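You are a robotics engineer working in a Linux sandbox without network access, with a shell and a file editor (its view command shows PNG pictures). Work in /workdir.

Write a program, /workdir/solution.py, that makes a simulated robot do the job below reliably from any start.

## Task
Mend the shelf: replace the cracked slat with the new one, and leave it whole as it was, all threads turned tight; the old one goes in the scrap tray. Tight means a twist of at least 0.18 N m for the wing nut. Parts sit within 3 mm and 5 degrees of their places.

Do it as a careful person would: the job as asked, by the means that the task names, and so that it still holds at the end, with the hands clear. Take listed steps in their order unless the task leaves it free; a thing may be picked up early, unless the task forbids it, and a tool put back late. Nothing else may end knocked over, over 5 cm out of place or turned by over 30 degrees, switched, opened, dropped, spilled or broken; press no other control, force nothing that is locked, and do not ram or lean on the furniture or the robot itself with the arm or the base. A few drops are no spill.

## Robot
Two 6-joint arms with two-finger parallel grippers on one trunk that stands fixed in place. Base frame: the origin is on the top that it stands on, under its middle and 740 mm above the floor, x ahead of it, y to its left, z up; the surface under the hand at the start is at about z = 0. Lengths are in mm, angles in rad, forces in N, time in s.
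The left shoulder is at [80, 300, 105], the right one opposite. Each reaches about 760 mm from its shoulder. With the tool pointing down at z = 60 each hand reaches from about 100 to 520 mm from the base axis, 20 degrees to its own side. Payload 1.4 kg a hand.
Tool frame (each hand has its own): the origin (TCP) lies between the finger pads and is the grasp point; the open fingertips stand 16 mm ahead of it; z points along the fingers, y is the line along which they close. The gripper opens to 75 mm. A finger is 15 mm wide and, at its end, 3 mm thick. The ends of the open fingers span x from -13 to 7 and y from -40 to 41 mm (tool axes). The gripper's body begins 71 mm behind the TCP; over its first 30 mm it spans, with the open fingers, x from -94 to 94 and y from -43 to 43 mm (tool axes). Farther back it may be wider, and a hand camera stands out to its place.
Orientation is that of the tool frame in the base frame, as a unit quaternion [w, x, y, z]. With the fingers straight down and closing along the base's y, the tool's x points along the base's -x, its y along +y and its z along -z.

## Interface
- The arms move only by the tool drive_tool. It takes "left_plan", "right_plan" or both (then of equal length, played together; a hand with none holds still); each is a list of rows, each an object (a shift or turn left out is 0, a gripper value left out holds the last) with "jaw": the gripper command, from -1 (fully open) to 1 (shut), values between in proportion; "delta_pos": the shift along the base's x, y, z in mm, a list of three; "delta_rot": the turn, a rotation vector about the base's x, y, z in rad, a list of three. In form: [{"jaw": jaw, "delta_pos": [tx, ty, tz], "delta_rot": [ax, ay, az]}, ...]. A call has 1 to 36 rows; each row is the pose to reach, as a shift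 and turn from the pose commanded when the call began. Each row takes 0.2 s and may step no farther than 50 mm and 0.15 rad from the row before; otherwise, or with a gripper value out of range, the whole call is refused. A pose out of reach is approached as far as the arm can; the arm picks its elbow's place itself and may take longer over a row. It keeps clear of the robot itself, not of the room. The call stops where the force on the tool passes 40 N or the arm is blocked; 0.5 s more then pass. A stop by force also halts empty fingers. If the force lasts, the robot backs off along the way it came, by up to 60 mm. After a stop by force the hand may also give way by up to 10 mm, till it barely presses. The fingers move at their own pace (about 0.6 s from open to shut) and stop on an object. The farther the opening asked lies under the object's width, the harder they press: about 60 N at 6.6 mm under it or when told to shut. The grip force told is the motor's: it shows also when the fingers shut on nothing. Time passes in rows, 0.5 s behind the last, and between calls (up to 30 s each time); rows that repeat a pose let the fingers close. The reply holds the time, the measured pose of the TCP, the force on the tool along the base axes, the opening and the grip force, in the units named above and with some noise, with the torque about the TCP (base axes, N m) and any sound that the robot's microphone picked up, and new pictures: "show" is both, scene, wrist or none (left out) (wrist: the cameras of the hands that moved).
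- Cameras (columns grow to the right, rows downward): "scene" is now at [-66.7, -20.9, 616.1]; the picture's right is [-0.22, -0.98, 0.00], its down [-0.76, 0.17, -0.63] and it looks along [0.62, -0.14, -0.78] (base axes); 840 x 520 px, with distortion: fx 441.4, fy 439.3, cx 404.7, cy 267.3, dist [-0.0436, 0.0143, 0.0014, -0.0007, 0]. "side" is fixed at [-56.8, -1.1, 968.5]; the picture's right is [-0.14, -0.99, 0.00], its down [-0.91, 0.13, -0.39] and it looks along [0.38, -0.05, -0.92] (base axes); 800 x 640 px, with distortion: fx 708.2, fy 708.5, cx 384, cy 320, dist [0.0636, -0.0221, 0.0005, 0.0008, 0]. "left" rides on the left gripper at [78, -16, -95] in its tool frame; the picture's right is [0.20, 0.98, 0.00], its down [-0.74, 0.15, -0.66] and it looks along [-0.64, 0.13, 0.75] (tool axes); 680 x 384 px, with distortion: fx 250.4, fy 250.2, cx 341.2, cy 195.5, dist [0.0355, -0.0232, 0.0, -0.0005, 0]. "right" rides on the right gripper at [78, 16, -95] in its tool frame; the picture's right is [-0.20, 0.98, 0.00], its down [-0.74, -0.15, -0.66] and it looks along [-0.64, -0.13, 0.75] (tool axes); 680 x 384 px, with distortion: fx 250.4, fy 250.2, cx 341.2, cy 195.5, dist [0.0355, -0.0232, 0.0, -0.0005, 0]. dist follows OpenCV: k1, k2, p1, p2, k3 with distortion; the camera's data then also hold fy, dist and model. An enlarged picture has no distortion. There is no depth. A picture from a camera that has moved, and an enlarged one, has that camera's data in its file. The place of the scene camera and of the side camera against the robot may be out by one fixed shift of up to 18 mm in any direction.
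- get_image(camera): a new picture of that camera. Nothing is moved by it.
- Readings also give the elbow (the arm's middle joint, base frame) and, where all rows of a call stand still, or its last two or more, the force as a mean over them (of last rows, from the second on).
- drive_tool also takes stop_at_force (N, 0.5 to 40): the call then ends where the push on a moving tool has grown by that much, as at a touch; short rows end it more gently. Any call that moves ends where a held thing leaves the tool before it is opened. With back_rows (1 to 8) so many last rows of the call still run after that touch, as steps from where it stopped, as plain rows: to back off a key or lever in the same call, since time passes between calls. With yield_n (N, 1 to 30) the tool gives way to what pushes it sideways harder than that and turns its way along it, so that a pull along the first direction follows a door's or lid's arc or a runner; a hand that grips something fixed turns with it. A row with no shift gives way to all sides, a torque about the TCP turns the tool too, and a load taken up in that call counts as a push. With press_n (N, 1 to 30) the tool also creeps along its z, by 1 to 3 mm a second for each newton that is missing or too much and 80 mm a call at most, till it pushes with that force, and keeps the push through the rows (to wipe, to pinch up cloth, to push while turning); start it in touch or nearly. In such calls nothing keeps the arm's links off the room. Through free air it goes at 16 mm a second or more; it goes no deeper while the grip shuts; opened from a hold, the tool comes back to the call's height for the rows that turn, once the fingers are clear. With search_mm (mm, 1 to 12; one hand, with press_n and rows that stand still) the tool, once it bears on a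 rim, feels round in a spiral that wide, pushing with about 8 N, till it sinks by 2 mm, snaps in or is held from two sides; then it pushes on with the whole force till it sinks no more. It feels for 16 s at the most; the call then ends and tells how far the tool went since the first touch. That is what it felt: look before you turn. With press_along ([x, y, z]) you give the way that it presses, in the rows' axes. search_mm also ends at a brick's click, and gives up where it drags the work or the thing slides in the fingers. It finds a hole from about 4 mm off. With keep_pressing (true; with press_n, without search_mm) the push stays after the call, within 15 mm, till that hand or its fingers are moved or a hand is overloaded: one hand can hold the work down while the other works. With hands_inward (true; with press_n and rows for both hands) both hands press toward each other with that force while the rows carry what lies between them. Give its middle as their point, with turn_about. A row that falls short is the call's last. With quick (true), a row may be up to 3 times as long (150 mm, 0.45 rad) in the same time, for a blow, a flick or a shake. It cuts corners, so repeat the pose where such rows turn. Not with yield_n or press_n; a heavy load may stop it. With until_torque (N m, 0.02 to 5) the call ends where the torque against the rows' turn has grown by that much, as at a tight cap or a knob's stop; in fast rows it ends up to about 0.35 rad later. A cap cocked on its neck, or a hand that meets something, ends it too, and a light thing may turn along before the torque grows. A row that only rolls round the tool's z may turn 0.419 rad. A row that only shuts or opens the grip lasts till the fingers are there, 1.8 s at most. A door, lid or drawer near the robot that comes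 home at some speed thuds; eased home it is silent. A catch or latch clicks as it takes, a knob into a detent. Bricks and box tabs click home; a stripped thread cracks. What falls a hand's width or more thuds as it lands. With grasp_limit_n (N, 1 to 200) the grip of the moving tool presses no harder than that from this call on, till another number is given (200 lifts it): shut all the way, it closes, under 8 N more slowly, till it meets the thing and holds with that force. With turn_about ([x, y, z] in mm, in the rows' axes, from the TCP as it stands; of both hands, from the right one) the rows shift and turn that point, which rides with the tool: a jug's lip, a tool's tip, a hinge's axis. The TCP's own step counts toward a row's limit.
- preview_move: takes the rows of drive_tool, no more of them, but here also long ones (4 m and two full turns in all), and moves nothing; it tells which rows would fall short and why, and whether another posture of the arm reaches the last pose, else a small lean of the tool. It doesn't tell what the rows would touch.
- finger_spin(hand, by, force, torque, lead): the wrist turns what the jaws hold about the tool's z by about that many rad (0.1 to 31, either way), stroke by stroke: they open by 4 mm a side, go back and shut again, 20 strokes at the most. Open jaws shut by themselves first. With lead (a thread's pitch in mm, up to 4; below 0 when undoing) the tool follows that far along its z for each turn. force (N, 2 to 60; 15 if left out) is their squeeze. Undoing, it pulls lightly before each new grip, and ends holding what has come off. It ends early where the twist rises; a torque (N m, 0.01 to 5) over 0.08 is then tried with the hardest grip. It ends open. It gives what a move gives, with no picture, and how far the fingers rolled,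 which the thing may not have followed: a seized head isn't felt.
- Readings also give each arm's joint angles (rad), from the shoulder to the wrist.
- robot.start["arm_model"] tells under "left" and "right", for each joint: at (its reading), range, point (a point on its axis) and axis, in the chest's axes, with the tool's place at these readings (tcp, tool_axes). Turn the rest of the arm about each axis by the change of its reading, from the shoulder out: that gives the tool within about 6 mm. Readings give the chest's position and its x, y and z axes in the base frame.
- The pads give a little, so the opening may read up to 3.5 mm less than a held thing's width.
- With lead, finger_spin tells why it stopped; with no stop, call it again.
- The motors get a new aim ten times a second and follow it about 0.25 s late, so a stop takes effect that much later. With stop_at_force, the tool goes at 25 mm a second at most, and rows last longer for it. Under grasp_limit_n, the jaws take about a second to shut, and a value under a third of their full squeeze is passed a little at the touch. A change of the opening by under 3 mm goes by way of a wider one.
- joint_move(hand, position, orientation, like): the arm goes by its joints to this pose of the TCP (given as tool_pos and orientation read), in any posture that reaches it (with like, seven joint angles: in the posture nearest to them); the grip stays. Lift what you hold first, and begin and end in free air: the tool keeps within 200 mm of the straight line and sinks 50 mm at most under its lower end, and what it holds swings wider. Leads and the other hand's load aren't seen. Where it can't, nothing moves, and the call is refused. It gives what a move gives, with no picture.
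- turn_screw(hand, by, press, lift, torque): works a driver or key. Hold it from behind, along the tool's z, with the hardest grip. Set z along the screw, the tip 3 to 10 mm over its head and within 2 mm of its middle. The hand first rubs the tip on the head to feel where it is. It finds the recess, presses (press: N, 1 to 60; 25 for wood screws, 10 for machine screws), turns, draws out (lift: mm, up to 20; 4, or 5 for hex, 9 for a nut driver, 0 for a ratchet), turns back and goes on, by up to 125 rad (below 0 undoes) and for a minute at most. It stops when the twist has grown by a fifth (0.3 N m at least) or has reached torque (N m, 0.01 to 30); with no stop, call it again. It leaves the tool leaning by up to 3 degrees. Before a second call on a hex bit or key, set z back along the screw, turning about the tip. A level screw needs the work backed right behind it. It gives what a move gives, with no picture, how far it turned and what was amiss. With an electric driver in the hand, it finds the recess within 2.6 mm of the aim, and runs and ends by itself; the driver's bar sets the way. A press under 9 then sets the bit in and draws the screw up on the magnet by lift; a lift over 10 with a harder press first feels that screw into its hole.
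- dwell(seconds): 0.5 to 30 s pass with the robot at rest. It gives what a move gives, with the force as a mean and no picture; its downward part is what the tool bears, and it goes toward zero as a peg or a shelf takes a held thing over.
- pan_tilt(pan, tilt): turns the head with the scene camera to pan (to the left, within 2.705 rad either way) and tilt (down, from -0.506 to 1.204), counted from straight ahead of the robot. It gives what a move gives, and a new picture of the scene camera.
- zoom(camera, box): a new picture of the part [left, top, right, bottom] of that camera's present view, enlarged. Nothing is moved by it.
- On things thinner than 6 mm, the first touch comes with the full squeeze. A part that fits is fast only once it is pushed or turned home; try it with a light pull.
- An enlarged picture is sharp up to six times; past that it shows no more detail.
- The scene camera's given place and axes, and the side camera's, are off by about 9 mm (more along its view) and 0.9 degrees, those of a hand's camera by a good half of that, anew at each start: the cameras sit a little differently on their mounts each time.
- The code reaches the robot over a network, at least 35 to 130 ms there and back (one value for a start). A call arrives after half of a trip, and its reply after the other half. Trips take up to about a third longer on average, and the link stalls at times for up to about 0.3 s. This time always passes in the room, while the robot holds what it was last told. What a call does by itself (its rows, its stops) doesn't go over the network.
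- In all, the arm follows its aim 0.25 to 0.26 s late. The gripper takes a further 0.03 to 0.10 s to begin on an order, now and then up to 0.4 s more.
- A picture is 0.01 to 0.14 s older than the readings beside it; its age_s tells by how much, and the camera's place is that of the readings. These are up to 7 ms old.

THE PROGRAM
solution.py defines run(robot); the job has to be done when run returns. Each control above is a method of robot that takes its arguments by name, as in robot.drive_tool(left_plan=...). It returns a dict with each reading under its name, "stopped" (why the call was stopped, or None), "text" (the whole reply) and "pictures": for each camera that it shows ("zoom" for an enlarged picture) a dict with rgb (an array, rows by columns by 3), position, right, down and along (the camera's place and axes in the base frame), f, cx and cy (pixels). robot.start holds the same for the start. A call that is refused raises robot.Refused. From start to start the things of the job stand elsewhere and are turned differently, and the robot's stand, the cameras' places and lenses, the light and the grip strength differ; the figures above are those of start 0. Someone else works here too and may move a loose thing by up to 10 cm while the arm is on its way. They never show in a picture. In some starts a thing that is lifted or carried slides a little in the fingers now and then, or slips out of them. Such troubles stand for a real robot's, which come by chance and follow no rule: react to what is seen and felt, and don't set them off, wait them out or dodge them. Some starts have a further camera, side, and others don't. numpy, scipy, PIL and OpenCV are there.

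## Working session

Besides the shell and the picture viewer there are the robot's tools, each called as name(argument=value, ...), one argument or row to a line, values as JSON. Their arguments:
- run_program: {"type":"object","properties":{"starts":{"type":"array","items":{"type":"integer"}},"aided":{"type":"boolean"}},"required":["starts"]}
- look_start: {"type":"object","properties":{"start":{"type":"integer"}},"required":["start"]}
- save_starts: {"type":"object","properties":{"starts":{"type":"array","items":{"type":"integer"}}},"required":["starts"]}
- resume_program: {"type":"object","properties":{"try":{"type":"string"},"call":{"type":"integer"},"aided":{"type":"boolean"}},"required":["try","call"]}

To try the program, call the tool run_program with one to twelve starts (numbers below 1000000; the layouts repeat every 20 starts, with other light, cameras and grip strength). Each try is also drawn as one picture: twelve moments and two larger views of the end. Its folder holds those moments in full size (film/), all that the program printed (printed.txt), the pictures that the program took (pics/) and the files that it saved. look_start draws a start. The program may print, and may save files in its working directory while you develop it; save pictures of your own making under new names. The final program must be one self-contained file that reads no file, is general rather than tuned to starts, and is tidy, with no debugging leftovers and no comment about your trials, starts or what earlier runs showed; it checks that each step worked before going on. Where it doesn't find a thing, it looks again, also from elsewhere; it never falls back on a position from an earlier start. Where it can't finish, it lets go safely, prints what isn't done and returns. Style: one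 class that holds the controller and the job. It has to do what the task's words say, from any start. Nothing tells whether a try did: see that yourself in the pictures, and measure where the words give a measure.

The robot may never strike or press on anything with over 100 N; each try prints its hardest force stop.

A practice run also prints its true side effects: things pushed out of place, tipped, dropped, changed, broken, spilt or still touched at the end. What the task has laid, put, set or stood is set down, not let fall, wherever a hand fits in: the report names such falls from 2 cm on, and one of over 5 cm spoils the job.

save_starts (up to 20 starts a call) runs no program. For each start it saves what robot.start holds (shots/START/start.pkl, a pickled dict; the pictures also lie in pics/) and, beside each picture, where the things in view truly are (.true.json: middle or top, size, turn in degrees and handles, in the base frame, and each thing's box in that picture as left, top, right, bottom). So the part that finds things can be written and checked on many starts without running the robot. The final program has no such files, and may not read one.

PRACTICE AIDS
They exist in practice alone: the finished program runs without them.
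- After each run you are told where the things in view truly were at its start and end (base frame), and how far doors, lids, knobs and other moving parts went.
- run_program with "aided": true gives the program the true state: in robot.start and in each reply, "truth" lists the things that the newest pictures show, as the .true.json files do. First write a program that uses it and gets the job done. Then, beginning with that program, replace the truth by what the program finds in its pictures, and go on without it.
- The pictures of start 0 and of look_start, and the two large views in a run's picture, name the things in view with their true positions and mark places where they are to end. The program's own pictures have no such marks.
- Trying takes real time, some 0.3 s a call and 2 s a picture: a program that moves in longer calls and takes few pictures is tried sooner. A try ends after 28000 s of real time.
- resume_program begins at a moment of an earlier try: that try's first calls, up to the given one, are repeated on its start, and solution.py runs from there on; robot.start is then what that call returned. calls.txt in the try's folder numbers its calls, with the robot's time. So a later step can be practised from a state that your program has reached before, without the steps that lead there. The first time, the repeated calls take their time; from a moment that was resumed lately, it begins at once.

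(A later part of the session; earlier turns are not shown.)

```bash
cd /workdir && cat src/a_geom.py
```

```text
"""Replaces the cracked slat of a slatted shelf.

Lengths are in mm.  Poses are 4 x 4 matrices in the shelf's own frame: the origin is on the table
under its middle, x runs along the slats away from the robot, y along the battens to the left.
"""
from itertools import chain, combinations, product
from types import SimpleNamespace

import cv2
import numpy as np
from numpy.linalg import inv, norm
from scipy.spatial import ConvexHull
from scipy.spatial.transform import Rotation


# ---------------------------------------------------------------- poses

def rot(vector):
    return Rotation.from_rotvec(vector).as_matrix()


def rotvec(matrix):
    return Rotation.from_matrix(matrix).as_rotvec()


def rot_z(angle):
    return rot([0, 0, angle])


def pose(position=(0, 0, 0), axes=np.eye(3)):
    matrix = np.eye(4)
    matrix[:3, :3], matrix[:3, 3] = axes, position
    return matrix


def apply(matrix, points):
    return np.asarray(points, float) @ matrix[:3, :3].T + matrix[:3, 3]


def nudged(matrix, step):
    """The pose shifted by step[:3] and turned about its own origin by step[3:]."""
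    return pose(matrix[:3, 3] + step[:3], rot(step[3:]) @ matrix[:3, :3])


def step_between(start, end):
    return np.r_[end[:3, 3] - start[:3, 3], rotvec(end[:3, :3] @ start[:3, :3].T)]


def raised(matrix, height):
    return pose((0, 0, height)) @ matrix


def yaw_of(matrix):
    return np.arctan2(matrix[1, 0] - matrix[0, 1], matrix[0, 0] + matrix[1, 1])


def tilt_of(matrix):
    return np.arccos(np.clip(matrix[2, 2], -1, 1))


def wrap(angle, period=2 * np.pi):
    return (angle + period / 2) % period - period / 2


def unit(vectors):
    return vectors / (norm(vectors, axis=-1, keepdims=True) + 1e-12)


def spread(shift, degrees, axes=np.eye(3)):
    """Covariance of a pose from its standard deviations along and about the given axes."""
    sigma = np.r_[np.broadcast_to(shift, 3), np.radians(np.broadcast_to(degrees, 3))]
    turn = np.kron(np.eye(2), axes)
    return turn @ np.diag(sigma ** 2) @ turn.T


# ---------------------------------------------------------------- shapes

def solid(corners, colour):
    """A convex solid: its face planes, and a point on every millimetre of its edges."""
    corners = np.array(corners, float)
    hull = ConvexHull(corners)
    planes = []
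    for plane in hull.equations:
        if all(plane[:3] @ known[:3] < 1 - 1e-9 for known in planes):
            planes.append(plane)
    planes = np.array(planes)
    on_face = np.abs(corners @ planes[:, :3].T + planes[:, 3]) < 1e-4
    points, tangents, faces, numbers = [], [], [], []
    for a, b in combinations(hull.vertices, 2):
        shared = np.flatnonzero(on_face[a] & on_face[b])
        if len(shared) >= 2:
            edge = corners[b] - corners[a]
            count = max(1, int(norm(edge)))
            points.append(corners[a] + np.outer((np.arange(count) + 0.5) / count, edge))
            tangents.append(np.tile(unit(edge), (count, 1)))
            faces.append(np.tile(shared[:2], (count, 1)))
            numbers.append(np.arange(count) - count // 2)
    faces = np.vstack(faces)
    return SimpleNamespace(
        planes=planes, points=np.vstack(points), tangents=np.vstack(tangents), faces=faces,
        numbers=np.concatenate(numbers), colour=np.array(colour, float), shiny=colour is STEEL,
        sharp=(planes[faces[:, 0], :3] * planes[faces[:, 1], :3]).sum(1) < 0.6,
        low=corners.min(0), high=corners.max(0))


def block(xs, ys, zs, colour):
    return solid(list(product(xs, ys, zs)), colour)


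def drum(x, y, radius, zs, colour, sides=24):
    angles = np.arange(sides) * 2 * np.pi / sides
    return solid([(x + radius * np.cos(a), y + radius * np.sin(a), z) for a in angles for z in zs], colour)


def body(shape, where, **facts):
    return SimpleNamespace(shape=shape, pose=where, **facts)


GREY, BLACK, STEEL, RED = (135, 138, 133), (42, 42, 42), (150, 148, 142), (175, 50, 42)
PINE, OLD_PINE, BEECH, WALNUT, OAK = (200, 155, 88), (128, 115, 90), (180, 120, 70), (112, 62, 44), (160, 118, 64)
SIDES = (-1, 1)

STUD_X, DOWEL_Y, SLAT_YS = 94.0, 138.0, (-99.0, -33.0, 33.0, 99.0)
TRAY_Z, POCKET_Z, RAIL_Z, DOWEL_Z, BATTEN_Z, COLLAR_Z, STUD_Z = 4.0, 20.0, 32.0, 42.0, 46.0, 54.0, 63.0
THREAD_Z, PITCH = 61.4, 1.25
BACK_X, ZENITH = 140.0, np.array([0, 0, 1e5])


def frame_shape():
    shape = []
    walls = np.r_[-160, np.add.outer(SLAT_YS, (-22.6, 22.6)).ravel(), 160].reshape(-1, 2)
    for s in SIDES:
        shape += [block((s * 80, s * 110), (-160, 160), (0, POCKET_Z), WALNUT),
                  block((s * 104, s * 110), (-160, 160), (POCKET_Z, RAIL_Z), WALNUT),
                  block((-80, 80), (s * 140, s * 160), (0, RAIL_Z), WALNUT),
                  block((s * 111, s * 129), (-70, 70), (0, 12), OAK),
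                  block((-50, 50), (s * 161, s * 179), (0, 12), OAK),
                  drum(s * STUD_X, 0, 4, (RAIL_Z, STUD_Z), STEEL, 16)]
        shape += [block((s * 80, s * 104), ys, (POCKET_Z, RAIL_Z), WALNUT) for ys in walls]
        shape += [drum(s * STUD_X, t * DOWEL_Y, 3, (RAIL_Z, DOWEL_Z), PINE, 12) for t in SIDES]
    return shape


def nut_shape():
    outline = [(7.2, 1.5), (13, 3.2), (20.5, 12.3), (20.5, 18.2), (17, 21.2), (12.3, 20.3), (7.2, 11.3)]
    wings = [solid([(x, s * y, z) for x in (-1.6, 1.6) for y, z in outline], STEEL) for s in SIDES]
    return [drum(0, 0, 8.4, (0, 11.2), STEEL), drum(0, 0, 4.35, (11, 11.25), STEEL, 16)] + wings


def finger_shape(side):
    """A finger of the shut gripper; each section gives z, then the span in x and the span in y."""
    sections = [(16, (-5.5, 4.2), (0.8, 2.4)), (13.2, (-6.5, 7), (0, 2.85)), (-12.5, (-26, 6.9), (0.45, 7.4)),
                (-48, (-58.8, 7.6), (3, 21.8)), (-60, (-67, 6.5), (3.2, 24))]
    rings = [[(x, side * y, z) for x in xs for y in ys] for z, xs, ys in sections]
    return [solid(a + b, BLACK) for a, b in zip(rings, rings[1:])]


TABLE = [block((-900, 900), (-900, 900), (-10, 0), GREY)]
FRAME = frame_shape()
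SLAT = [block((-103.5, 103.5), (-22, 22), (0, 12), PINE)]
OLD_SLAT = [block((-103.5, 103.5), (-22, 22), (0, 12), OLD_PINE)]
BATTEN = [block((-14, 14), (-152, 152), (0, 14), BEECH)] + [
    drum(0, y, radius, (13, 14.05), np.multiply(BEECH, 0.35), 16) for y, radius in ((-DOWEL_Y, 3.8), (0, 4.8), (DOWEL_Y, 3.8))]
COLLAR = [drum(0, 0, 12, (0, 8), BLACK, 32)]
NUT = nut_shape()
TRAY = [block((-130, 130), (-55, 55), (0, TRAY_Z), RED)] + [wall for s in SIDES for wall in (
    block((-125, 125), (s * 57, s * 60), (0, 35), RED), block((s * 132, s * 135), (-50, 50), (0, 35), RED))]
FINGERS = {side: finger_shape(side) for side in SIDES}
PALM = [block((-90, 4), (-45, 45), (-90, -60), BLACK)]
LEAFLET = [solid([(x, s * 230, z) for x, z in ((BACK_X, 0), (350, 0), (350, 280)) for s in SIDES], GREY)]
LINK = [drum(0, 0, 36, (-30, 30), BLACK, 8)]


def cast(eye, rays, bodies):
    """What each ray meets first: its distance, its shaded colour and the body's number."""
    depth, owner = np.full(len(rays), np.inf), np.full(len(rays), -1)
    colour = np.tile(np.array(GREY, float), (len(rays), 1))
    for number, thing in enumerate(bodies):
        origin, local = apply(inv(thing.pose), eye), rays @ thing.pose[:3, :3] + 1e-12
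        for part in thing.shape:
            low, high = (part.low - origin) / local, (part.high - origin) / local
            enter = np.minimum(low, high).max(1)
            near = np.flatnonzero((enter <= np.maximum(low, high).min(1)) & (enter < depth))
            slope = local[near] @ part.planes[:, :3].T + 1e-15
            reach = -(part.planes[:, :3] @ origin + part.planes[:, 3]) / slope
            entries = np.where(slope < 0, reach, -np.inf)
            enter, face = entries.max(1), entries.argmax(1)
            met = (enter > 0) & (enter < np.where(slope > 0, reach, np.inf).min(1)) & (enter < depth[near])
            upward = part.planes[face[met], :3] @ thing.pose[2, :3]
            depth[near[met]], owner[near[met]] = enter[met], number
            colour[near[met]] = np.outer(0.58 + 0.42 * np.maximum(upward, 0), part.colour)
    return depth, colour, owner


# ---------------------------------------------------------------- pictures

def view_of(picture):
    """A picture with its lens, and the camera's pose as the robot tells it."""
    left, _, right = np.linalg.svd(np.column_stack([picture[axis] for axis in ("right", "down", "along")]))
    rgb = np.asarray(picture["rgb"], np.float32)
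    return SimpleNamespace(
        rgb=cv2.GaussianBlur(rgb, (0, 0), 0.8), pose=pose(picture["position"], left @ right),
        focal=np.array([picture["f"], picture.get("fy", picture["f"])]), dist=picture.get("dist"),
        centre=np.array([picture["cx"], picture["cy"]]), size=np.array(rgb.shape[1::-1]))


def project(view, points):
    local = (np.asarray(points, float) - view.pose[:3, 3]) @ view.pose[:3, :3]
    depth = np.maximum(local[..., 2], 1.0)
    x, y = local[..., 0] / depth, local[..., 1] / depth
    if view.dist is not None:
        k1, k2, p1, p2, k3 = view.dist
        r2 = np.minimum(x * x + y * y, 3.0)
        gain = 1 + r2 * (k1 + r2 * (k2 + r2 * k3)) + np.clip(2 * p1 * y + 2 * p2 * x, -0.1, 0.1)
        x, y = x * gain + p2 * r2, y * gain + p1 * r2
    return np.stack([x, y], -1) * view.focal + view.centre


def rays_through(view, pixels):
    flat = (np.asarray(pixels, float).reshape(-1, 2) - view.centre) / view.focal
    if view.dist is not None and len(flat):
        flat = cv2.undistortPoints(flat[:, None], np.eye(3), np.asarray(view.dist, float))[:, 0]
    return unit(np.c_[flat, np.ones(len(flat))]) @ view.pose[:3, :3].T


def in_picture(view, pixels, margin=3):
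    return ((pixels > margin) & (pixels < view.size - 1 - margin)).all(-1)


def sample(image, pixels):
    pixels = np.clip(pixels, -1e4, 1e4).astype(np.float32)
    return cv2.remap(image, pixels[..., 0], pixels[..., 1], cv2.INTER_LINEAR, borderMode=cv2.BORDER_REPLICATE)


def tint(rgb):
    """Warmth, redness and (weighted less) brightness, on a log scale so that the light cancels out."""
    r, g, b = np.moveaxis(np.log(np.asarray(rgb, np.float32) + 8), -1, 0)
    return np.stack([r - b, 1.5 * (r - g) - 0.5 * (r - b), 0.15 * (r + g + b)], -1)


def visible_edges(view, subjects, others, spacing=6.0):
    """Points on the subjects' edges that show in the view, with their tangents and expected contrast.

    Steel mirrors what is round it, so its contrast is not known: it is given as zero.
    """
    eye, rows = view.pose[:3, 3], []
    for thing in subjects:
        origin = apply(inv(thing.pose), eye)
        for part in thing.shape:
            facing = (part.planes[:, :3] @ origin + part.planes[:, 3] > 0)[part.faces].sum(1)
            shown = (facing == 1) | ((facing == 2) & part.sharp)
            rows.append((apply(thing.pose, part.points[shown]), part.tangents[shown] @ thing.pose[:3, :3].T,
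                         part.numbers[shown], np.full(shown.sum(), part.shiny)))
    points, tangents, numbers, shiny = (np.concatenate(column) for column in zip(*rows))
    pixels = project(view, points)
    along = project(view, points + tangents) - pixels
    stride = 2 ** np.clip(np.round(np.log2(spacing / (norm(along, axis=1) + 1e-6))), 0, 6).astype(int)
    keep = in_picture(view, pixels) & (numbers % stride == 0) & ((points - eye) @ view.pose[:3, 2] > 20)
    points, tangents, pixels, shiny = points[keep], tangents[keep], pixels[keep], shiny[keep]
    across = unit(along[keep])[:, ::-1] * (-1, 1)
    rays = np.vstack([unit(points - eye), rays_through(view, pixels + 1.5 * across), rays_through(view, pixels - 1.5 * across)])
    depth, colour, _ = cast(eye, rays, subjects + others)
    _, ahead, behind = np.split(tint(colour), 3)
    contrast = (ahead - behind) * ~shiny[:, None]
    keep = (depth[:len(points)] > norm(points - eye, axis=1) - np.where(shiny, 0.03, 0.7)) & (shiny | (norm(contrast, axis=1) > 0.12))
    return points[keep], tangents[keep], contrast[keep]


def clearness(contrast):
    """How surely edges of that contrast show in a picture."""
    return np.where(contrast.any(1), np.minimum(norm(contrast, axis=1), 0.7), 0.4)


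def change_along(change, contrast):
    """The part of each change of tint that goes the expected way."""
    return np.where(contrast.any(-1), (change * unit(contrast)).sum(-1), norm(change, axis=-1))


def match_edges(view, pixels, across, contrast, reach):
    """How far across each expected edge the picture has one of that kind, and whether it has any."""
    offsets = np.arange(-2 * reach - 6, 2 * reach + 7) / 2
    strip = sample(view.rgb, pixels[:, None] + offsets[:, None] * across[:, None])
    tints = tint(strip)
    change, offsets = tints[:, 2:] - tints[:, :-2], offsets[1:-1]
    likeness = np.maximum(change_along(unit(change), contrast[:, None]), 0)
    strength = norm(change, axis=2) * likeness ** 2
    slope = norm(strip[:, 2:] - strip[:, :-2], axis=2)
    peak = (slope >= np.roll(slope, 1, 1)) & (slope > np.roll(slope, -1, 1)) & (np.abs(offsets) <= reach)
    score = peak * np.sqrt(strength) * np.exp(-0.7 * (offsets / reach) ** 2)
    row, best = np.arange(len(pixels)), np.clip(score.argmax(1), 1, len(offsets) - 2)
    before, at, after = slope[row, best - 1], slope[row, best], slope[row, best + 1]
    fraction = np.clip(0.5 * (before - after) / (before - 2 * at + after - 1e-6), -0.5, 0.5)
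    return offsets[best] + 0.5 * fraction, peak[row, best] & (strength[row, best] > 0.025) & (at > 3)


def fit_edges(view, subjects, others, pivot, prior, start=np.zeros(6), reaches=(8, 5, 3, 2), spacing=6.0):
    """The rigid step about the pivot that lays the subjects' edges on those of the picture."""
    move = nudged(pose(pivot), start) @ pose(-pivot)
    points, tangents, contrast = visible_edges(view, [body(s.shape, move @ s.pose) for s in subjects], others, spacing)
    if len(points) < 8:
        return SimpleNamespace(step=np.zeros(6), information=np.zeros((6, 6)), share=0.0, count=0)
    arms, tangents = apply(inv(move), points) - pivot, tangents @ move[:3, :3]
    step, stiffness = start.copy(), inv(prior)
    for reach in reaches:
        points = pivot + step[:3] + arms @ rot(step[3:]).T
        pixels = project(view, points)
        across = unit(project(view, points + 0.1 * tangents @ rot(step[3:]).T) - pixels)[:, ::-1] * (-1, 1)
        offset, found = match_edges(view, pixels, across, contrast, reach)
        targets = pixels + offset[:, None] * across
        by_shift = np.stack([((project(view, points + 0.01 * e) - pixels) * across).sum(1) / 0.01 for e in np.eye(3)], 1)
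        slopes = np.c_[by_shift, np.cross(points - pivot - step[:3], by_shift)]
        for scale in reach * np.array([0.6, 0.4, 0.3, 0.25, 0.25]):
            miss = ((targets - project(view, pivot + step[:3] + arms @ rot(step[3:]).T)) * across).sum(1)
            weight = found / (1 + (miss / scale) ** 2) ** 1.5 / (2 * scale) ** 2
            information = (slopes * weight[:, None]).T @ slopes
            step = step + np.linalg.solve(information + stiffness, slopes.T @ (weight * miss) - stiffness @ step)
    agree = found & (np.abs(miss) < 0.5 * reaches[-1])
    share = np.average(agree, weights=clearness(contrast) ** 2)
    return SimpleNamespace(step=step, information=information, share=share, count=int(agree.sum()))


def search_edges(view, subjects, others, pivot, prior, tries=900):
    """Likely steps of the subjects within a wide prior, best first, found by an annealed random search."""
    points, tangents, contrast = visible_edges(view, subjects, others)
    if len(points) < 8:
        return [np.zeros(6)]
    chance, root = np.random.default_rng(0), np.linalg.cholesky(prior)
    chosen = np.argsort(-clearness(contrast) * chance.uniform(0.2, 1, len(points)))[:350]
    arms, tangents, contrast = points[chosen] - pivot, tangents[chosen], contrast[chosen]
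    tints, best = tint(view.rgb), np.zeros((1, 6))
    for width, span in ((1.1, 9), (0.45, 7), (0.25, 5), (0.14, 3.5), (0.08, 2.5), (0.04, 2)):
        count = tries * (3 if len(best) == 1 else 1)
        draws = best[chance.integers(len(best), size=count)] + width * chance.normal(size=(count, 6))
        draws[:len(best)] = best
        steps = draws @ root.T
        turns = rot(steps[:, 3:]).transpose(0, 2, 1)
        moved = pivot + steps[:, None, :3] + arms @ turns
        pixels = project(view, moved)
        across = span * unit(project(view, moved + 0.1 * tangents @ turns) - pixels)[..., ::-1] * (-1, 1)
        blurred = cv2.GaussianBlur(tints, (0, 0), span / 2)
        change = change_along(sample(blurred, pixels + across) - sample(blurred, pixels - across), contrast)
        match = np.where(in_picture(view, pixels), np.tanh(change / 0.25), 0.3).mean(1)
        ranked = draws[np.argsort(0.002 * (draws ** 2).sum(1) - match)[:150]]
        crowded = np.tril(norm(ranked[:, None] - ranked, axis=2) < 3 * width, -1).sum(1)
        best = ranked[crowded < 3][:24]
    return list(best[:12:4] @ root.T)


def best_fit(view, subjects, others, pivot, prior, wide):
    """Fits the subjects' edges, after a search of the whole prior if it is wide."""
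    starts = search_edges(view, subjects, others, pivot, prior) if wide else [np.zeros(6)]
    scale = max(1.0, round(0.8 * view.focal[0] / norm(pivot - view.pose[:3, 3])) / 2)
    fits = [fit_edges(view, subjects, others, pivot, prior, start, scale * np.array([10, 6, 4, 3])) for start in starts]
    rough = max(fits, key=lambda fit: fit.count * fit.share)
    return fit_edges(view, subjects, others, pivot, prior, rough.step, scale * np.array([4, 3, 2.5]))


def grid(centre, half, cell, height):
    axes = [np.arange(c - h, c + h + cell / 2, cell) for c, h in zip(centre, half)]
    return np.stack(np.meshgrid(*axes, [height], indexing="ij"), -1)[:, :, 0]


def top_view(view, points, surface, others):
    """The picture's colours at a grid of points, and whether each is seen with nothing but the surface behind it."""
    pixels, eye = project(view, points), view.pose[:3, 3]
    owner = cast(eye, unit(points.reshape(-1, 3) - eye), [surface] + others)[2].reshape(points.shape[:2])
    return sample(view.rgb, pixels), in_picture(view, pixels) & (owner == 0) & ((points - eye) @ view.pose[:3, 2] > 20)


def find_flat(view, bodies, size, region, yaws, others, cell=4.0):
    """Where in a region (centre, half size) of the table a flat thing's colours match best: a score and a pose."""
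    points = grid(*region, cell, size[2])
    rgb, seen = top_view(view, points, body(TABLE, pose()), others)
    best = 0.0, pose()
    if not seen.any():
        return best
    hues = tint(rgb)[..., :2]
    hues = (hues - np.percentile(hues[seen], 30, axis=0)) * seen[..., None]
    radius = cell * np.ceil(norm(size[:2]) / cell)
    offsets = grid((0, 0), (radius, radius), cell, size[2])

    def summed(image, weights):
        return cv2.filter2D(np.float32(image), -1, np.float32(weights), borderType=cv2.BORDER_CONSTANT)

    for yaw in yaws:
        local = offsets @ rot_z(yaw)
        inside = (np.abs(local[..., :2]) <= size[:2]).all(-1)
        colours = cast(ZENITH, unit(local.reshape(-1, 3) - ZENITH), bodies)[1].reshape(local.shape)
        pattern = tint(colours)[..., :2] * inside[..., None]
        power = (pattern ** 2).sum(-1)
        match = summed(hues[..., 0], pattern[..., 0]) + summed(hues[..., 1], pattern[..., 1])
        score = 2 * match / (summed((hues ** 2).sum(-1), inside) + 0.7 * summed(seen, power) + 0.3 * power.sum())
        if score.max() > best[0]:
            best = score.max(), pose(points.reshape(-1, 3)[score.argmax()] * (1, 1, 0), rot_z(yaw))
    return best


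def strange_spots(view, bodies, height, count):
    """Points at a height over the bodies round which the picture has the most edges that they do not explain."""
    tints = tint(view.rgb)
    edges = np.clip(norm(np.concatenate(np.gradient(tints, axis=(0, 1)), axis=2), axis=2) / 0.05 - 0.6, 0, 1)
    for pixel in project(view, visible_edges(view, bodies, [], 3)[0]):
        cv2.circle(edges, tuple(pixel.round().astype(int).tolist()), 4, 0, -1)
    energy = cv2.GaussianBlur(edges, (0, 0), 9)
    rows, columns = np.nonzero((energy == cv2.dilate(energy, np.ones((31, 31)))) & (energy > 0.02))
    rays = rays_through(view, np.c_[columns, rows])
    points = view.pose[:3, 3] + rays * np.minimum(cast(view.pose[:3, 3], rays, bodies)[0], 1e4)[:, None]
    near = (points[:, 2] < STUD_Z + 1) & (norm(points - view.pose[:3, 3], axis=1) < 380) & (points[:, 0] < BACK_X)
    best = np.flatnonzero(near)[np.argsort(-energy[rows, columns][near])[:count]]
    return points[best] + rays[best] * height / rays[best, 2:]


def novelty(view, thing, others):
    """The share of a thing's edges in the view that would not be there without it."""
    own, known = (project(view, visible_edges(view, *bodies, 2)[0]) for bodies in (([thing], others), (others, [])))
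    return np.mean(norm(own[:, None] - known, axis=2).min(1, initial=np.inf) > 2.5)


def crack_share(view, slat, others):
    """The share of a slat's top that thin dark lines cover."""
    rgb, seen = top_view(view, apply(slat.pose, grid((0, 0), (74, 19), 0.5, 12)), slat, others)
    light, seen = np.log(rgb.sum(-1) + 24), cv2.erode(np.uint8(seen), np.ones((21, 21))) > 0
    dark = cv2.morphologyEx(light, cv2.MORPH_BLACKHAT, np.ones((1, 11)), borderType=cv2.BORDER_REPLICATE) > 0.15
    return (dark & seen)[:, 6:-6].sum() / seen.size
```

```bash
cd /workdir && cat src/b_ctrl.py src/c_look.py
```

```text
# ---------------------------------------------------------------- the controller and the job

DOWN = np.diag([-1.0, 1.0, -1.0])
OPEN, WING_GAP, SLACK, PAD = 75.0, 58.0, 15.0, 12.0
TIGHT, ATTEMPTS, LEAST_ROOM = 0.18, 6, 0.07
STATIONS = [(-60, 60, 135, -30), (0, 40, 115, -95), (-60, 0, 105, 10), (-40, 130, 135, -60), (-100, 30, 125, -10), (0, -30, 115, -70)]
LEANS = np.radians([10, 15, 20, 25, 30])
JOINTS = [0, 1, 3, 4, 5, 6]
ROCKING = np.array([0.012, 0.009, -0.009, -0.012, -0.012, 0.012])
ERROR_SIGMA = np.r_[[0.03] * 6, 15, 15, 4, 0.01, 0.015, 0.02, 0.015, 0.01, 0.02, [1.0] * 3, [0.006] * 3]
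PLAY_SIGMA = np.r_[0.7, 0.7, 0.5, [0.0025] * 3]


class Setback(Exception):
    """A step did not work."""


def hand_axes(yaw, lean):
    """The tool pointing down, leaning towards its camera about the line of closing, then turned by yaw."""
    return rot_z(yaw) @ rot([0, -lean, 0]) @ DOWN


def holds(width, yaws, points):
    """Ways to grip a part across a width: the hand's yaw (degrees) and the place of its pads, on the part."""
    return [SimpleNamespace(width=width, yaw=np.radians(yaw), point=np.array(point, float)) for point in points for yaw in yaws]


def hand_at(point, yaw, lean):
    return pose(point, hand_axes(yaw, lean)) @ pose((0, 0, -PAD))


HUB_HOLDS, WING_HOLDS = holds(16, (67.5, -67.5, 112.5, -112.5), [(0, 0, 7)]), holds(41, (0, 180), [(0, 0, 14)])
HALF_TURNS, ANY_TURNS = np.radians([0, 180]), np.radians(np.arange(0, 360, 45))

# A part counts as seen when a share of its edges shows: "likely" where it is expected, "sure" elsewhere.
KINDS = {
    "slat": dict(shape=SLAT, small=False, likely=0.38, sure=0.56, turns=HALF_TURNS,
                 holds=holds(44, (0, 180), [(x, 0, 7) for x in (0, -35, 35)])),
    "batten": dict(shape=BATTEN, small=False, likely=0.38, sure=0.58, turns=HALF_TURNS,
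                   holds=holds(28, (90, -90), [(0, y, 8) for y in (0, -35, 35)])),
    "collar": dict(shape=COLLAR, small=True, likely=0.42, sure=0.58, turns=ANY_TURNS,
                   holds=holds(23.5, range(0, 360, 45), [(0, 0, 5.3)])),
    "wing nut": dict(shape=NUT, small=True, likely=0.72, sure=0.76, turns=ANY_TURNS, holds=HUB_HOLDS),
    "scrap tray": dict(shape=TRAY, small=False, likely=0.38, sure=0.5)}


def new_part(name, home):
    """A part in its place; its size is half its length, half its width and its height."""
    size = np.max([piece.high for piece in KINDS[name]["shape"]], axis=0)
    return SimpleNamespace(name=name, pose=pose(home), home=pose(home), size=size, seated=False, trail=[], **KINDS[name])


def berth(on, offset, rim=0.0, slack=15.0):
    """Where a part is to lie: its pose on another thing, the height of what it must clear, and how exactly."""
    return SimpleNamespace(on=on, offset=offset, rim=rim, slack=slack, snug=slack < 5)


class ShelfMender:
    def __init__(self, robot):
        self.robot, self.readings = robot, dict(robot.start)
        self.base, self.head = pose(), pose()
        self.frame, self.table = body(FRAME, pose()), body(TABLE, pose())
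        self.slats = [new_part("slat", (0, y, POCKET_Z)) for y in SLAT_YS]
        self.battens = [new_part("batten", (s * STUD_X, 0, RAIL_Z)) for s in SIDES]
        self.collars = [new_part("collar", (s * STUD_X, 0, BATTEN_Z)) for s in SIDES]
        self.nuts = [new_part("wing nut", (s * STUD_X, 0, COLLAR_Z)) for s in SIDES]
        self.parts = self.slats + self.battens + self.collars + self.nuts
        for part in self.slats + self.battens + self.collars:
            part.seated = True
        self.arms = [self.make_arm(name) for name in ("right", "left")]
        self.working = self.arms[0]
        self.old_slat = self.new_slat = self.tray = None

    # ------------------------------------------------------------ kinematics

    def make_arm(self, name):
        model = self.readings["arm_model"][name]
        chest = np.array(self.readings["chest position"])
        points, axes = np.array(model["point"])[JOINTS] + chest, np.array(model["axis"])[JOINTS]
        tool = pose(model["tcp"] + chest, np.transpose(model["tool_axes"]))
        wrist = points[5] + axes[5] * ((points[4] - points[5]) @ axes[5])
        arm = SimpleNamespace(
            name=name, foot=np.r_[points[0, :2], points[1, 2]], wrist=apply(inv(tool), wrist),
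            links=[norm((points[1] - points[0])[:2]), *norm(np.diff([*points[1:4], wrist], axis=0), axis=1)],
            signs=np.sign(axes[range(6), [2, 1, 1, 1, 0, 2]]), errors=np.zeros(len(ERROR_SIGMA) + 6),
            doubt=np.diag(np.r_[ERROR_SIGMA, PLAY_SIGMA] ** 2), held=None, grip=None, gap=OPEN, ready=False)
        ends = arm.signs[:, None] * (np.array(model["range"])[JOINTS] - np.array(model["at"])[JOINTS, None])
        arm.limits = np.sort(self.posture(arm, tool).angles[:, None] + ends, axis=1)
        arm.aim = arm.last_look = arm.rest = self.reading(arm)
        arm.lens = view_of(self.readings["pictures"][name])
        arm.mount = inv(arm.aim) @ arm.lens.pose
        return arm

    def posture(self, arm, reading):
        """The joint angles, joint places and Jacobian that go with a tool pose as the motors read it."""
        tool = inv(self.base) @ reading
        offset, upper, fore, drop = arm.links
        wrist = apply(tool, arm.wrist) - arm.foot
        swing = np.arctan2(wrist[1], wrist[0])
        pitch, sway, roll = Rotation.from_matrix(rot_z(-swing) @ tool[:3, :3] @ DOWN).as_euler("YXZ")
        wrist = np.array([norm(wrist[:2]), 0, wrist[2]])
        knuckle = wrist + drop * np.array([np.sin(pitch), 0, np.cos(pitch)])
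        span = np.hypot(knuckle[0] - offset, knuckle[2])
        bend = np.arccos(np.clip((span ** 2 - upper ** 2 - fore ** 2) / (2 * upper * fore), -1, 1))
        raising = np.arctan2(knuckle[0] - offset, knuckle[2]) - np.arctan2(fore * np.sin(bend), upper + fore * np.cos(bend))
        elbow = (offset + upper * np.sin(raising), 0, upper * np.cos(raising))
        plane = self.base @ pose(arm.foot, rot_z(swing))
        places = apply(plane, [(0, 0, 0), (offset, 0, 0), elbow, knuckle, wrist, wrist])
        axes = np.array([(0, 0, 1), *[(0, 1, 0)] * 3, (np.cos(pitch), 0, -np.sin(pitch))]) @ plane[:3, :3].T
        axes = np.vstack([axes, -reading[:3, 2]])
        return SimpleNamespace(angles=np.array([swing, raising, bend, pitch - raising - bend, sway, roll]), places=places,
                               axes=axes, jacobian=np.c_[np.cross(axes, reading[:3, 3] - places), axes].T)

    def room(self, arm, target):
        """How far (rad) the nearest joint is from its end, or the elbow from straight, at a true tool pose."""
        angles = self.posture(arm, self.reading_for(arm, target, 1)).angles
        return min((angles - arm.limits[:, 0]).min(), (arm.limits[:, 1] - angles).min(), 0.5 * (angles[2] - 0.25))

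    def error_terms(self, arm, reading):
        """How joint offsets, the stand's place, sag, the tool's seat and play each move the tool."""
        posture, tool = self.posture(arm, reading), reading[:3, 3]
        stand = np.r_[np.cross(np.eye(3), tool - posture.places[0]).T, np.eye(3)]
        moments = np.cross(apply(reading, (-40, 0, -110)) - posture.places, (0, 0, -1))
        sag = posture.jacobian * (moments * posture.axes).sum(1) / 250
        return np.c_[posture.jacobian, np.eye(6)[:, :3], stand, sag[:, [1, 2, 4]], np.kron(np.eye(2), reading[:3, :3]), np.eye(6)]

    def reading(self, arm):
        w, x, y, z = self.readings[arm.name + "_orientation"]
        return self.base @ pose(self.readings[arm.name + "_tool_pos"], Rotation.from_quat([x, y, z, w]).as_matrix())

    def corrected(self, arm, reading):
        return nudged(reading, self.error_terms(arm, reading) @ arm.errors)

    def tool(self, arm):
        """Where the tool truly is, as far as is known."""
        return self.corrected(arm, self.reading(arm))

    def aimed(self, arm):
        """Where the tool would truly come to rest if nothing held it."""
        return self.corrected(arm, arm.aim)

    def reading_for(self, arm, target, rounds=3):
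        reading = target
        for _ in range(rounds):
            reading = nudged(target, -self.error_terms(arm, reading) @ arm.errors)
        return reading

    def opening(self, arm):
        return self.readings[arm.name + "_finger_gap"]

    def torque(self, arm):
        """The torque against a clockwise turn about the vertical."""
        return self.readings[arm.name + "_wrist_torque"][2]

    # ------------------------------------------------------------ moving

    def send(self, arm, aims, gap=None, **options):
        """Plays poses, given as the motors should read them, as rows.  Returns why the robot stopped, if it did."""
        arm.gap = arm.gap if gap is None else gap
        jaw = float(np.clip(1 - 2 * arm.gap / OPEN, -1, 1))
        for first in range(0, len(aims), 36):
            batch = aims[first:first + 36]
            steps = [step_between(arm.aim, aim).reshape(2, 3) @ self.base[:3, :3] for aim in batch]
            plan = [{"jaw": jaw, "delta_pos": shift.tolist(), "delta_rot": turn.tolist()} for shift, turn in steps]
            self.readings.update(self.robot.drive_tool(**{arm.name + "_plan": plan}, **options))
            stopped = self.readings["stopped"]
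            arm.aim = self.reading(arm) if stopped else batch[-1]
            if arm.held is not None:
                self.follow_held(arm, stopped or "")
            if stopped:
                return stopped
        return None

    def follow_held(self, arm, stopped):
        """Keeps the held part's pose up with the hand, and checks that it is still there."""
        part = arm.held
        part.trail, part.pose = [part.pose], self.tool(arm) @ arm.grip
        if "left the tool" in stopped or self.opening(arm) < arm.width - 3:
            arm.held = None
            raise Setback(f"the {part.name} slipped out of the fingers")

    def path(self, arm, targets, pace=30.0, turning=0.14):
        """Rows that lead through true tool poses in straight lines."""
        aims = [arm.aim]
        for target in targets:
            start = aims[-1]
            step = step_between(start, self.reading_for(arm, target))
            count = int(max(norm(step[:3]) / pace, norm(step[3:]) / turning)) + 1
            aims += [nudged(start, step * (k + 1) / count) for k in range(count)]
        return aims[1:]

    def shiver(self, arm, aim):
        """Rows that rock every joint less and less, so that friction leaves it where it is aimed."""
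        swing = self.posture(arm, aim).jacobian @ ROCKING
        return [nudged(aim, swing * share) for share in (1, -1, 0.85, -0.8, 0.7, -0.6, 0.5, -0.4, 0.2, 0)]

    def settle(self, arm, targets=(), pace=30.0, **options):
        """Moves through the targets and lets the joints come to rest free of friction."""
        aims = self.path(arm, targets, pace) or [arm.aim]
        return self.send(arm, aims + self.shiver(arm, aims[-1]), **options)

    def reach(self, arm, target, tolerance=1.6, pace=30.0, **options):
        """Brings the tool to a pose in free air."""
        for _ in range(3):
            stopped = self.settle(arm, self.swing(arm, self.aimed(arm), target), pace, **options)
            arm.aim = nudged(arm.aim, 0.7 * step_between(arm.aim, self.reading(arm)))
            miss = step_between(self.tool(arm), target)
            if stopped or max(norm(miss[:3]), 100 * norm(miss[3:])) < tolerance:
                break
        return stopped

    def eased(self, arm, target):
        """The pose with the tool leaning towards the arm's foot as little as the joints allow."""
        across = unit(np.cross(target[:3, 3] - apply(self.base, arm.foot), (0, 0, 1)))
        leaning = [nudged(target, np.r_[0, 0, 0, across * angle]) for angle in np.arange(0, 0.7, 0.05)]
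        return next((option for option in leaning if self.room(arm, option) > 0.03), target)

    def bearing(self, arm, point):
        x, y, _ = point - apply(self.base, arm.foot)
        return np.arctan2(y, x)

    def turn_between(self, arm, start, end):
        """The change of yaw from one tool pose to another, the way round that the wrist allows."""
        bearings = [self.bearing(arm, tool[:3, 3]) for tool in (start, end)]
        first, last = (bearing + wrap(yaw_of(tool[:3, :3] @ DOWN) - bearing) for bearing, tool in zip(bearings, (start, end)))
        return last - first

    def swing(self, arm, start, end):
        """Poses on the way from one tool pose to another."""
        spin = np.r_[0, 0, 0, 0, 0, self.turn_between(arm, start, end)]
        rest = step_between(start, nudged(end, -spin))
        count = int(max(norm(rest[:3]) / 88, (abs(spin[5]) + norm(rest[3:])) / 0.41)) + 1
        return [nudged(nudged(start, rest * share), spin * share) for share in np.arange(1, count + 1) / count]

    def route(self, arm, target, height, corner):
        """Poses that lead up, across and down.  Unless a corner is given, the hand turns clear of the shelf's back."""
        start, end = (raised(tool, max(0, height - tool[2, 3])) for tool in (self.aimed(arm), target))
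        if corner is not None:
            stops = [start, pose((*corner, end[2, 3]), start[:3, :3]), end]
        elif norm(step_between(start, end) * (1, 1, 0, 50, 50, 50)) > 80:
            stops = [start, *(pose((min(0, -15 - tool[0, 3]), 0, 0)) @ tool for tool in (start, end)), end]
        else:
            stops = [start, end]
        between = [tool for a, b in zip(stops, stops[1:]) for tool in self.swing(arm, a, b)]
        return [self.eased(arm, tool) for tool in [start, *between, target]]

    def travel(self, arm, target, height=112.0, corner=None, **options):
        """Goes over everything on the table to a pose; if something stops the arm, it tries once more, higher."""
        for level in (height, height + 40):
            stopped = self.settle(arm, self.route(arm, target, level, corner), **options)
            arm.aim = self.reading(arm)
            if not stopped:
                return
        raise Setback(f"the {arm.name} arm is blocked")

    def ease(self, arm, targets):
        """Moves slowly, the joints rocking so that friction does not pull the tool off its line."""
        aims = self.path(arm, targets, 2.0, 0.1)
        rocked = [self.shiver(arm, aim)[4 + k % 2] for k, aim in enumerate(aims[::-1])][::-1]
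        return self.send(arm, rocked + self.shiver(arm, aims[-1])[5:])

    # ------------------------------------------------------------ looking

    @staticmethod
    def finger_bodies(tool, gap):
        return [body(FINGERS[s], tool @ pose((0, s * gap / 2, 0))) for s in SIDES]

    def hand_bodies(self, arm):
        return self.finger_bodies(self.tool(arm), self.opening(arm)) + [body(PALM, self.tool(arm))]

    def arm_bodies(self, arm):
        joints = self.posture(arm, self.reading(arm)).places[:5]
        return [body(LINK, pose(point)) for a, b in zip(joints, joints[1:]) for point in np.linspace(a, b, 6)]

    def landmarks(self):
        return [self.frame] + [part for part in self.parts if part.seated]

    def scenery(self, subjects):
        return [thing for thing in [self.frame, self.table] + self.parts if all(thing is not subject for subject in subjects)]

    def bystanders(self, subjects):
        """Everything but the subjects: what may hide them or show behind them."""
        return self.scenery(subjects) + [piece for arm in self.arms for piece in self.hand_bodies(arm)]

    def clearance(self, points, part):
        """How high points are over whatever, other than the part, lies under them."""
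        return cast(ZENITH, unit(points - ZENITH), self.scenery([part]))[0] - norm(points - ZENITH, axis=1)

    def hand_picture(self, arm, point=None, enlarged=1.0):
        """A new view of a hand's camera, truly placed, enlarged round a point."""
        lens = arm.lens
        lens.pose = self.tool(arm) @ arm.mount
        if enlarged == 1.0:
            view = view_of(self.robot.get_image(camera=arm.name)["pictures"][arm.name])
        else:
            half = lens.size / enlarged / 2
            middle = np.clip(project(lens, point), half, lens.size - half)
            box = [int(edge) for edge in np.r_[middle - half, middle + half].round()]
            view = view_of(self.robot.zoom(camera=arm.name, box=box)["pictures"]["zoom"])
        view.pose = lens.pose
        return view

    def overviews(self):
        """New views of the table from the head, turned this way and that, and from the side camera if there is one."""
        for pan in (0.0, -0.45, 0.45):
            yield view_of(self.robot.pan_tilt(pan=pan, tilt=0.95)["pictures"]["scene"])
        if "side" in self.robot.start["pictures"]:
            yield view_of(self.robot.get_image(camera="side")["pictures"]["side"])

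    def calibrate_camera(self, arm):
        """Finds how the hand's camera truly sits, from the outline of the open fingers."""
        tool = self.tool(arm)
        view = self.hand_picture(arm, apply(tool, (0, 0, -15)), 1.6)
        fingers = [body(finger.shape[:3], finger.pose) for finger in self.finger_bodies(tool, self.opening(arm))]
        fit = best_fit(view, fingers, [], tool[:3, 3], spread(8, (0.6, 0.3, 0.6), tool[:3, :3]), True)
        if fit.share > 0.55:
            arm.mount = inv(nudged(tool, fit.step)) @ view.pose
        return fit.share > 0.55

    def look(self, arm, point=None, enlarged=1.0):
        """Takes a picture with the hand's camera and learns from the shelf in it where the hand truly is."""
        reading = self.reading(arm)
        travel = step_between(arm.last_look, reading)
        memory = 0.8 * np.exp(-norm(travel[:3]) / 100 - norm(travel[3:]))
        fading = np.r_[np.ones(len(ERROR_SIGMA)), np.full(6, memory)]
        arm.errors, arm.last_look = arm.errors * fading, reading
        arm.doubt = arm.doubt * np.outer(fading, fading) + np.diag(np.r_[0 * ERROR_SIGMA, PLAY_SIGMA] ** 2) * (1 - memory ** 2)
        view, terms = self.hand_picture(arm, point, enlarged), self.error_terms(arm, reading)
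        prior, marks = terms @ arm.doubt @ terms.T, self.landmarks()
        arguments = view, marks, self.bystanders(marks), self.tool(arm)[:3, 3]
        fit = best_fit(*arguments, prior + spread(0.5, 0.1), np.trace(prior[:3, :3]) > 9)
        if fit.share < 0.5:
            fit = max(fit, best_fit(*arguments, prior + spread(3, 0.7), True), key=lambda f: f.count)
        view.placed = fit.share > 0.42 and fit.count > 60
        if view.placed:
            information = inv(inv(fit.information + 1e-3 * inv(prior)) + spread(0.1, 0.05))
            arm.doubt = inv(inv(arm.doubt) + terms.T @ information @ terms)
            arm.errors = arm.errors - arm.doubt @ terms.T @ information @ fit.step
            view.pose = self.tool(arm) @ arm.mount
        view.doubt, view.hand = terms @ arm.doubt @ terms.T, self.hand_bodies(arm)
        if arm.held is not None:
            arm.held.pose = self.tool(arm) @ arm.grip
        return view

    def locate(self, arm, part, prior):
        """Tells whether the hand's camera shows a part within the prior or, clearly better, near it; notes its pose."""
        point = apply(part.pose, (0, 0, 8))
        view = self.look(arm, point, 2.0 if part.small else 1.0)
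        prior, wider = prior + view.doubt * (part is not arm.held), 25 * prior + view.doubt
        if part.small:
            view = self.hand_picture(arm, point, 3.5)
        arguments = view, [part], self.bystanders([part]), part.pose[:3, 3]
        fit = best_fit(*arguments, prior, False)
        if fit.share < 0.8:
            other = best_fit(*arguments, wider, True)
            if other.share > max(part.sure, fit.share + 0.15):
                fit = other
        found = fit.share > part.likely and fit.count > 20
        if found:
            part.pose = nudged(part.pose, fit.step)
        return found

    # ------------------------------------------------------------ searching

    def fallen(self, part, where):
        """The pose in which a part first touches something when it drops straight down, or rises out of it."""
        outline = part.shape[0].points[::3] * (1 - np.array([3, 3, 0]) / part.size)
        return raised(where, -self.clearance(apply(where, outline), part).min())

    def on_table(self, view, part, region):
        """A score and a pose for the likeliest place of a flat part on the table."""
        others = self.bystanders([part, self.table]) + [body(LEAFLET, pose())]
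        others += [link for arm in self.arms for link in self.arm_bodies(arm)]
        return find_flat(view, [body(part.shape, pose())], part.size, region, np.radians(np.arange(0, 180, 6)), others)

    def choose_pose(self, view, part, guesses, prior):
        """Tells whether a part surely shows, lying on something, near one of the guessed poses; notes its pose."""
        others, found = self.bystanders([part]), []
        for guess in guesses:
            fit = best_fit(view, [body(part.shape, guess)], others, guess[:3, 3], prior, True)
            where = nudged(guess, fit.step)
            lying = abs(self.fallen(part, where)[2, 3] - where[2, 3]) < 10
            if fit.share > part.sure and fit.count > 20 and lying and novelty(view, body(part.shape, where), others) > 0.35:
                found.append((fit.share, where))
        if found:
            part.pose = max(found, key=lambda option: option[0])[1]
        return bool(found)

    def spot(self, arm, part, place):
        """Tells whether a part shows anywhere near a place in the hand's view; notes its pose."""
        view = self.look(arm)
        if not part.small:
            score, flat = self.on_table(view, part, (place[:2, 3], (240, 240)))
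            return ((score > 0.5 and self.choose_pose(view, part, [flat], spread((7, 7, 0.3), (0.2, 0.2, 3)) + view.doubt))
                    or self.choose_pose(view, part, [self.fallen(part, place)], spread((12, 12, 5), (5, 5, 7))))
        points = [self.fallen(part, place)[:3, 3], *strange_spots(view, self.bystanders([part]), 0.6 * part.size[2], 5)]
        yaws = np.radians(np.arange(0, 180, 30)) if part.shape is NUT else [yaw_of(part.pose)]
        for point in points:
            close = self.hand_picture(arm, point, 3.5)
            guesses = [self.fallen(part, pose(point, rot_z(yaw))) for yaw in yaws]
            if self.choose_pose(close, part, guesses, spread((7, 7, 3), (5, 5, 12))):
                return True
        return False

    def likely_places(self, part):
        """Where to look for a part: where it last was, where the overviews show its like, then all over the table."""
        if any(part is known for known in self.parts):
            yield from [part.pose] + part.trail
        if not part.small:
            self.withdraw()
            for view in self.overviews():
                view.pose = self.head @ view.pose
                score, guess = self.on_table(view, part, ((-30, 0), (320, 560)))
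                if score > 0.3:
                    yield guess
        yield from (pose((x, y, 0)) for y, x in product((0, -170, -340, 170, 340), (30, -140)))

    def hover_poses(self, arm, part, point, yaw):
        """Poses from which the hand's camera sees a part at a point, from three sides, clear of the fingers."""
        bearing, broadside = self.bearing(arm, point), yaw + np.pi / 2 * (part.size[0] > part.size[1])
        for heading in bearing + wrap(broadside - bearing + np.radians([0, 60, -60]), np.pi):
            options = [pose(point, rot(rot_z(bearing) @ (0, -lean, 0)) @ hand_axes(heading, 0)) @ pose((0.42 * height - 40, 0, -height))
                       for height in ((104,) if part.small else (170, 135, 104)) for lean in np.radians([0, 10, 20, 30])]
            yield from [tool for tool in options if self.room(arm, tool) > LEAST_ROOM][:1]

    def search(self, part):
        """Finds a part by hovering over one likely place after another."""
        tried = []
        for place in self.likely_places(part):
            point = np.clip(place[:3, 3], (-260, -420, RAIL_Z), (BACK_X, 420, RAIL_Z))
            if any(norm(point - other) < 30 for other in tried):
                continue
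            tried.append(point)
            arm = min(self.arms, key=lambda a: norm(point - apply(self.base, a.foot)) - 60 * (a is self.working))
            for tool in self.hover_poses(arm, part, point, yaw_of(place)):
                self.engage(arm)
                self.travel(arm, tool, gap=OPEN)
                if self.spot(arm, part, place):
                    return
        raise Setback(f"the {part.name} is not to be found")
```

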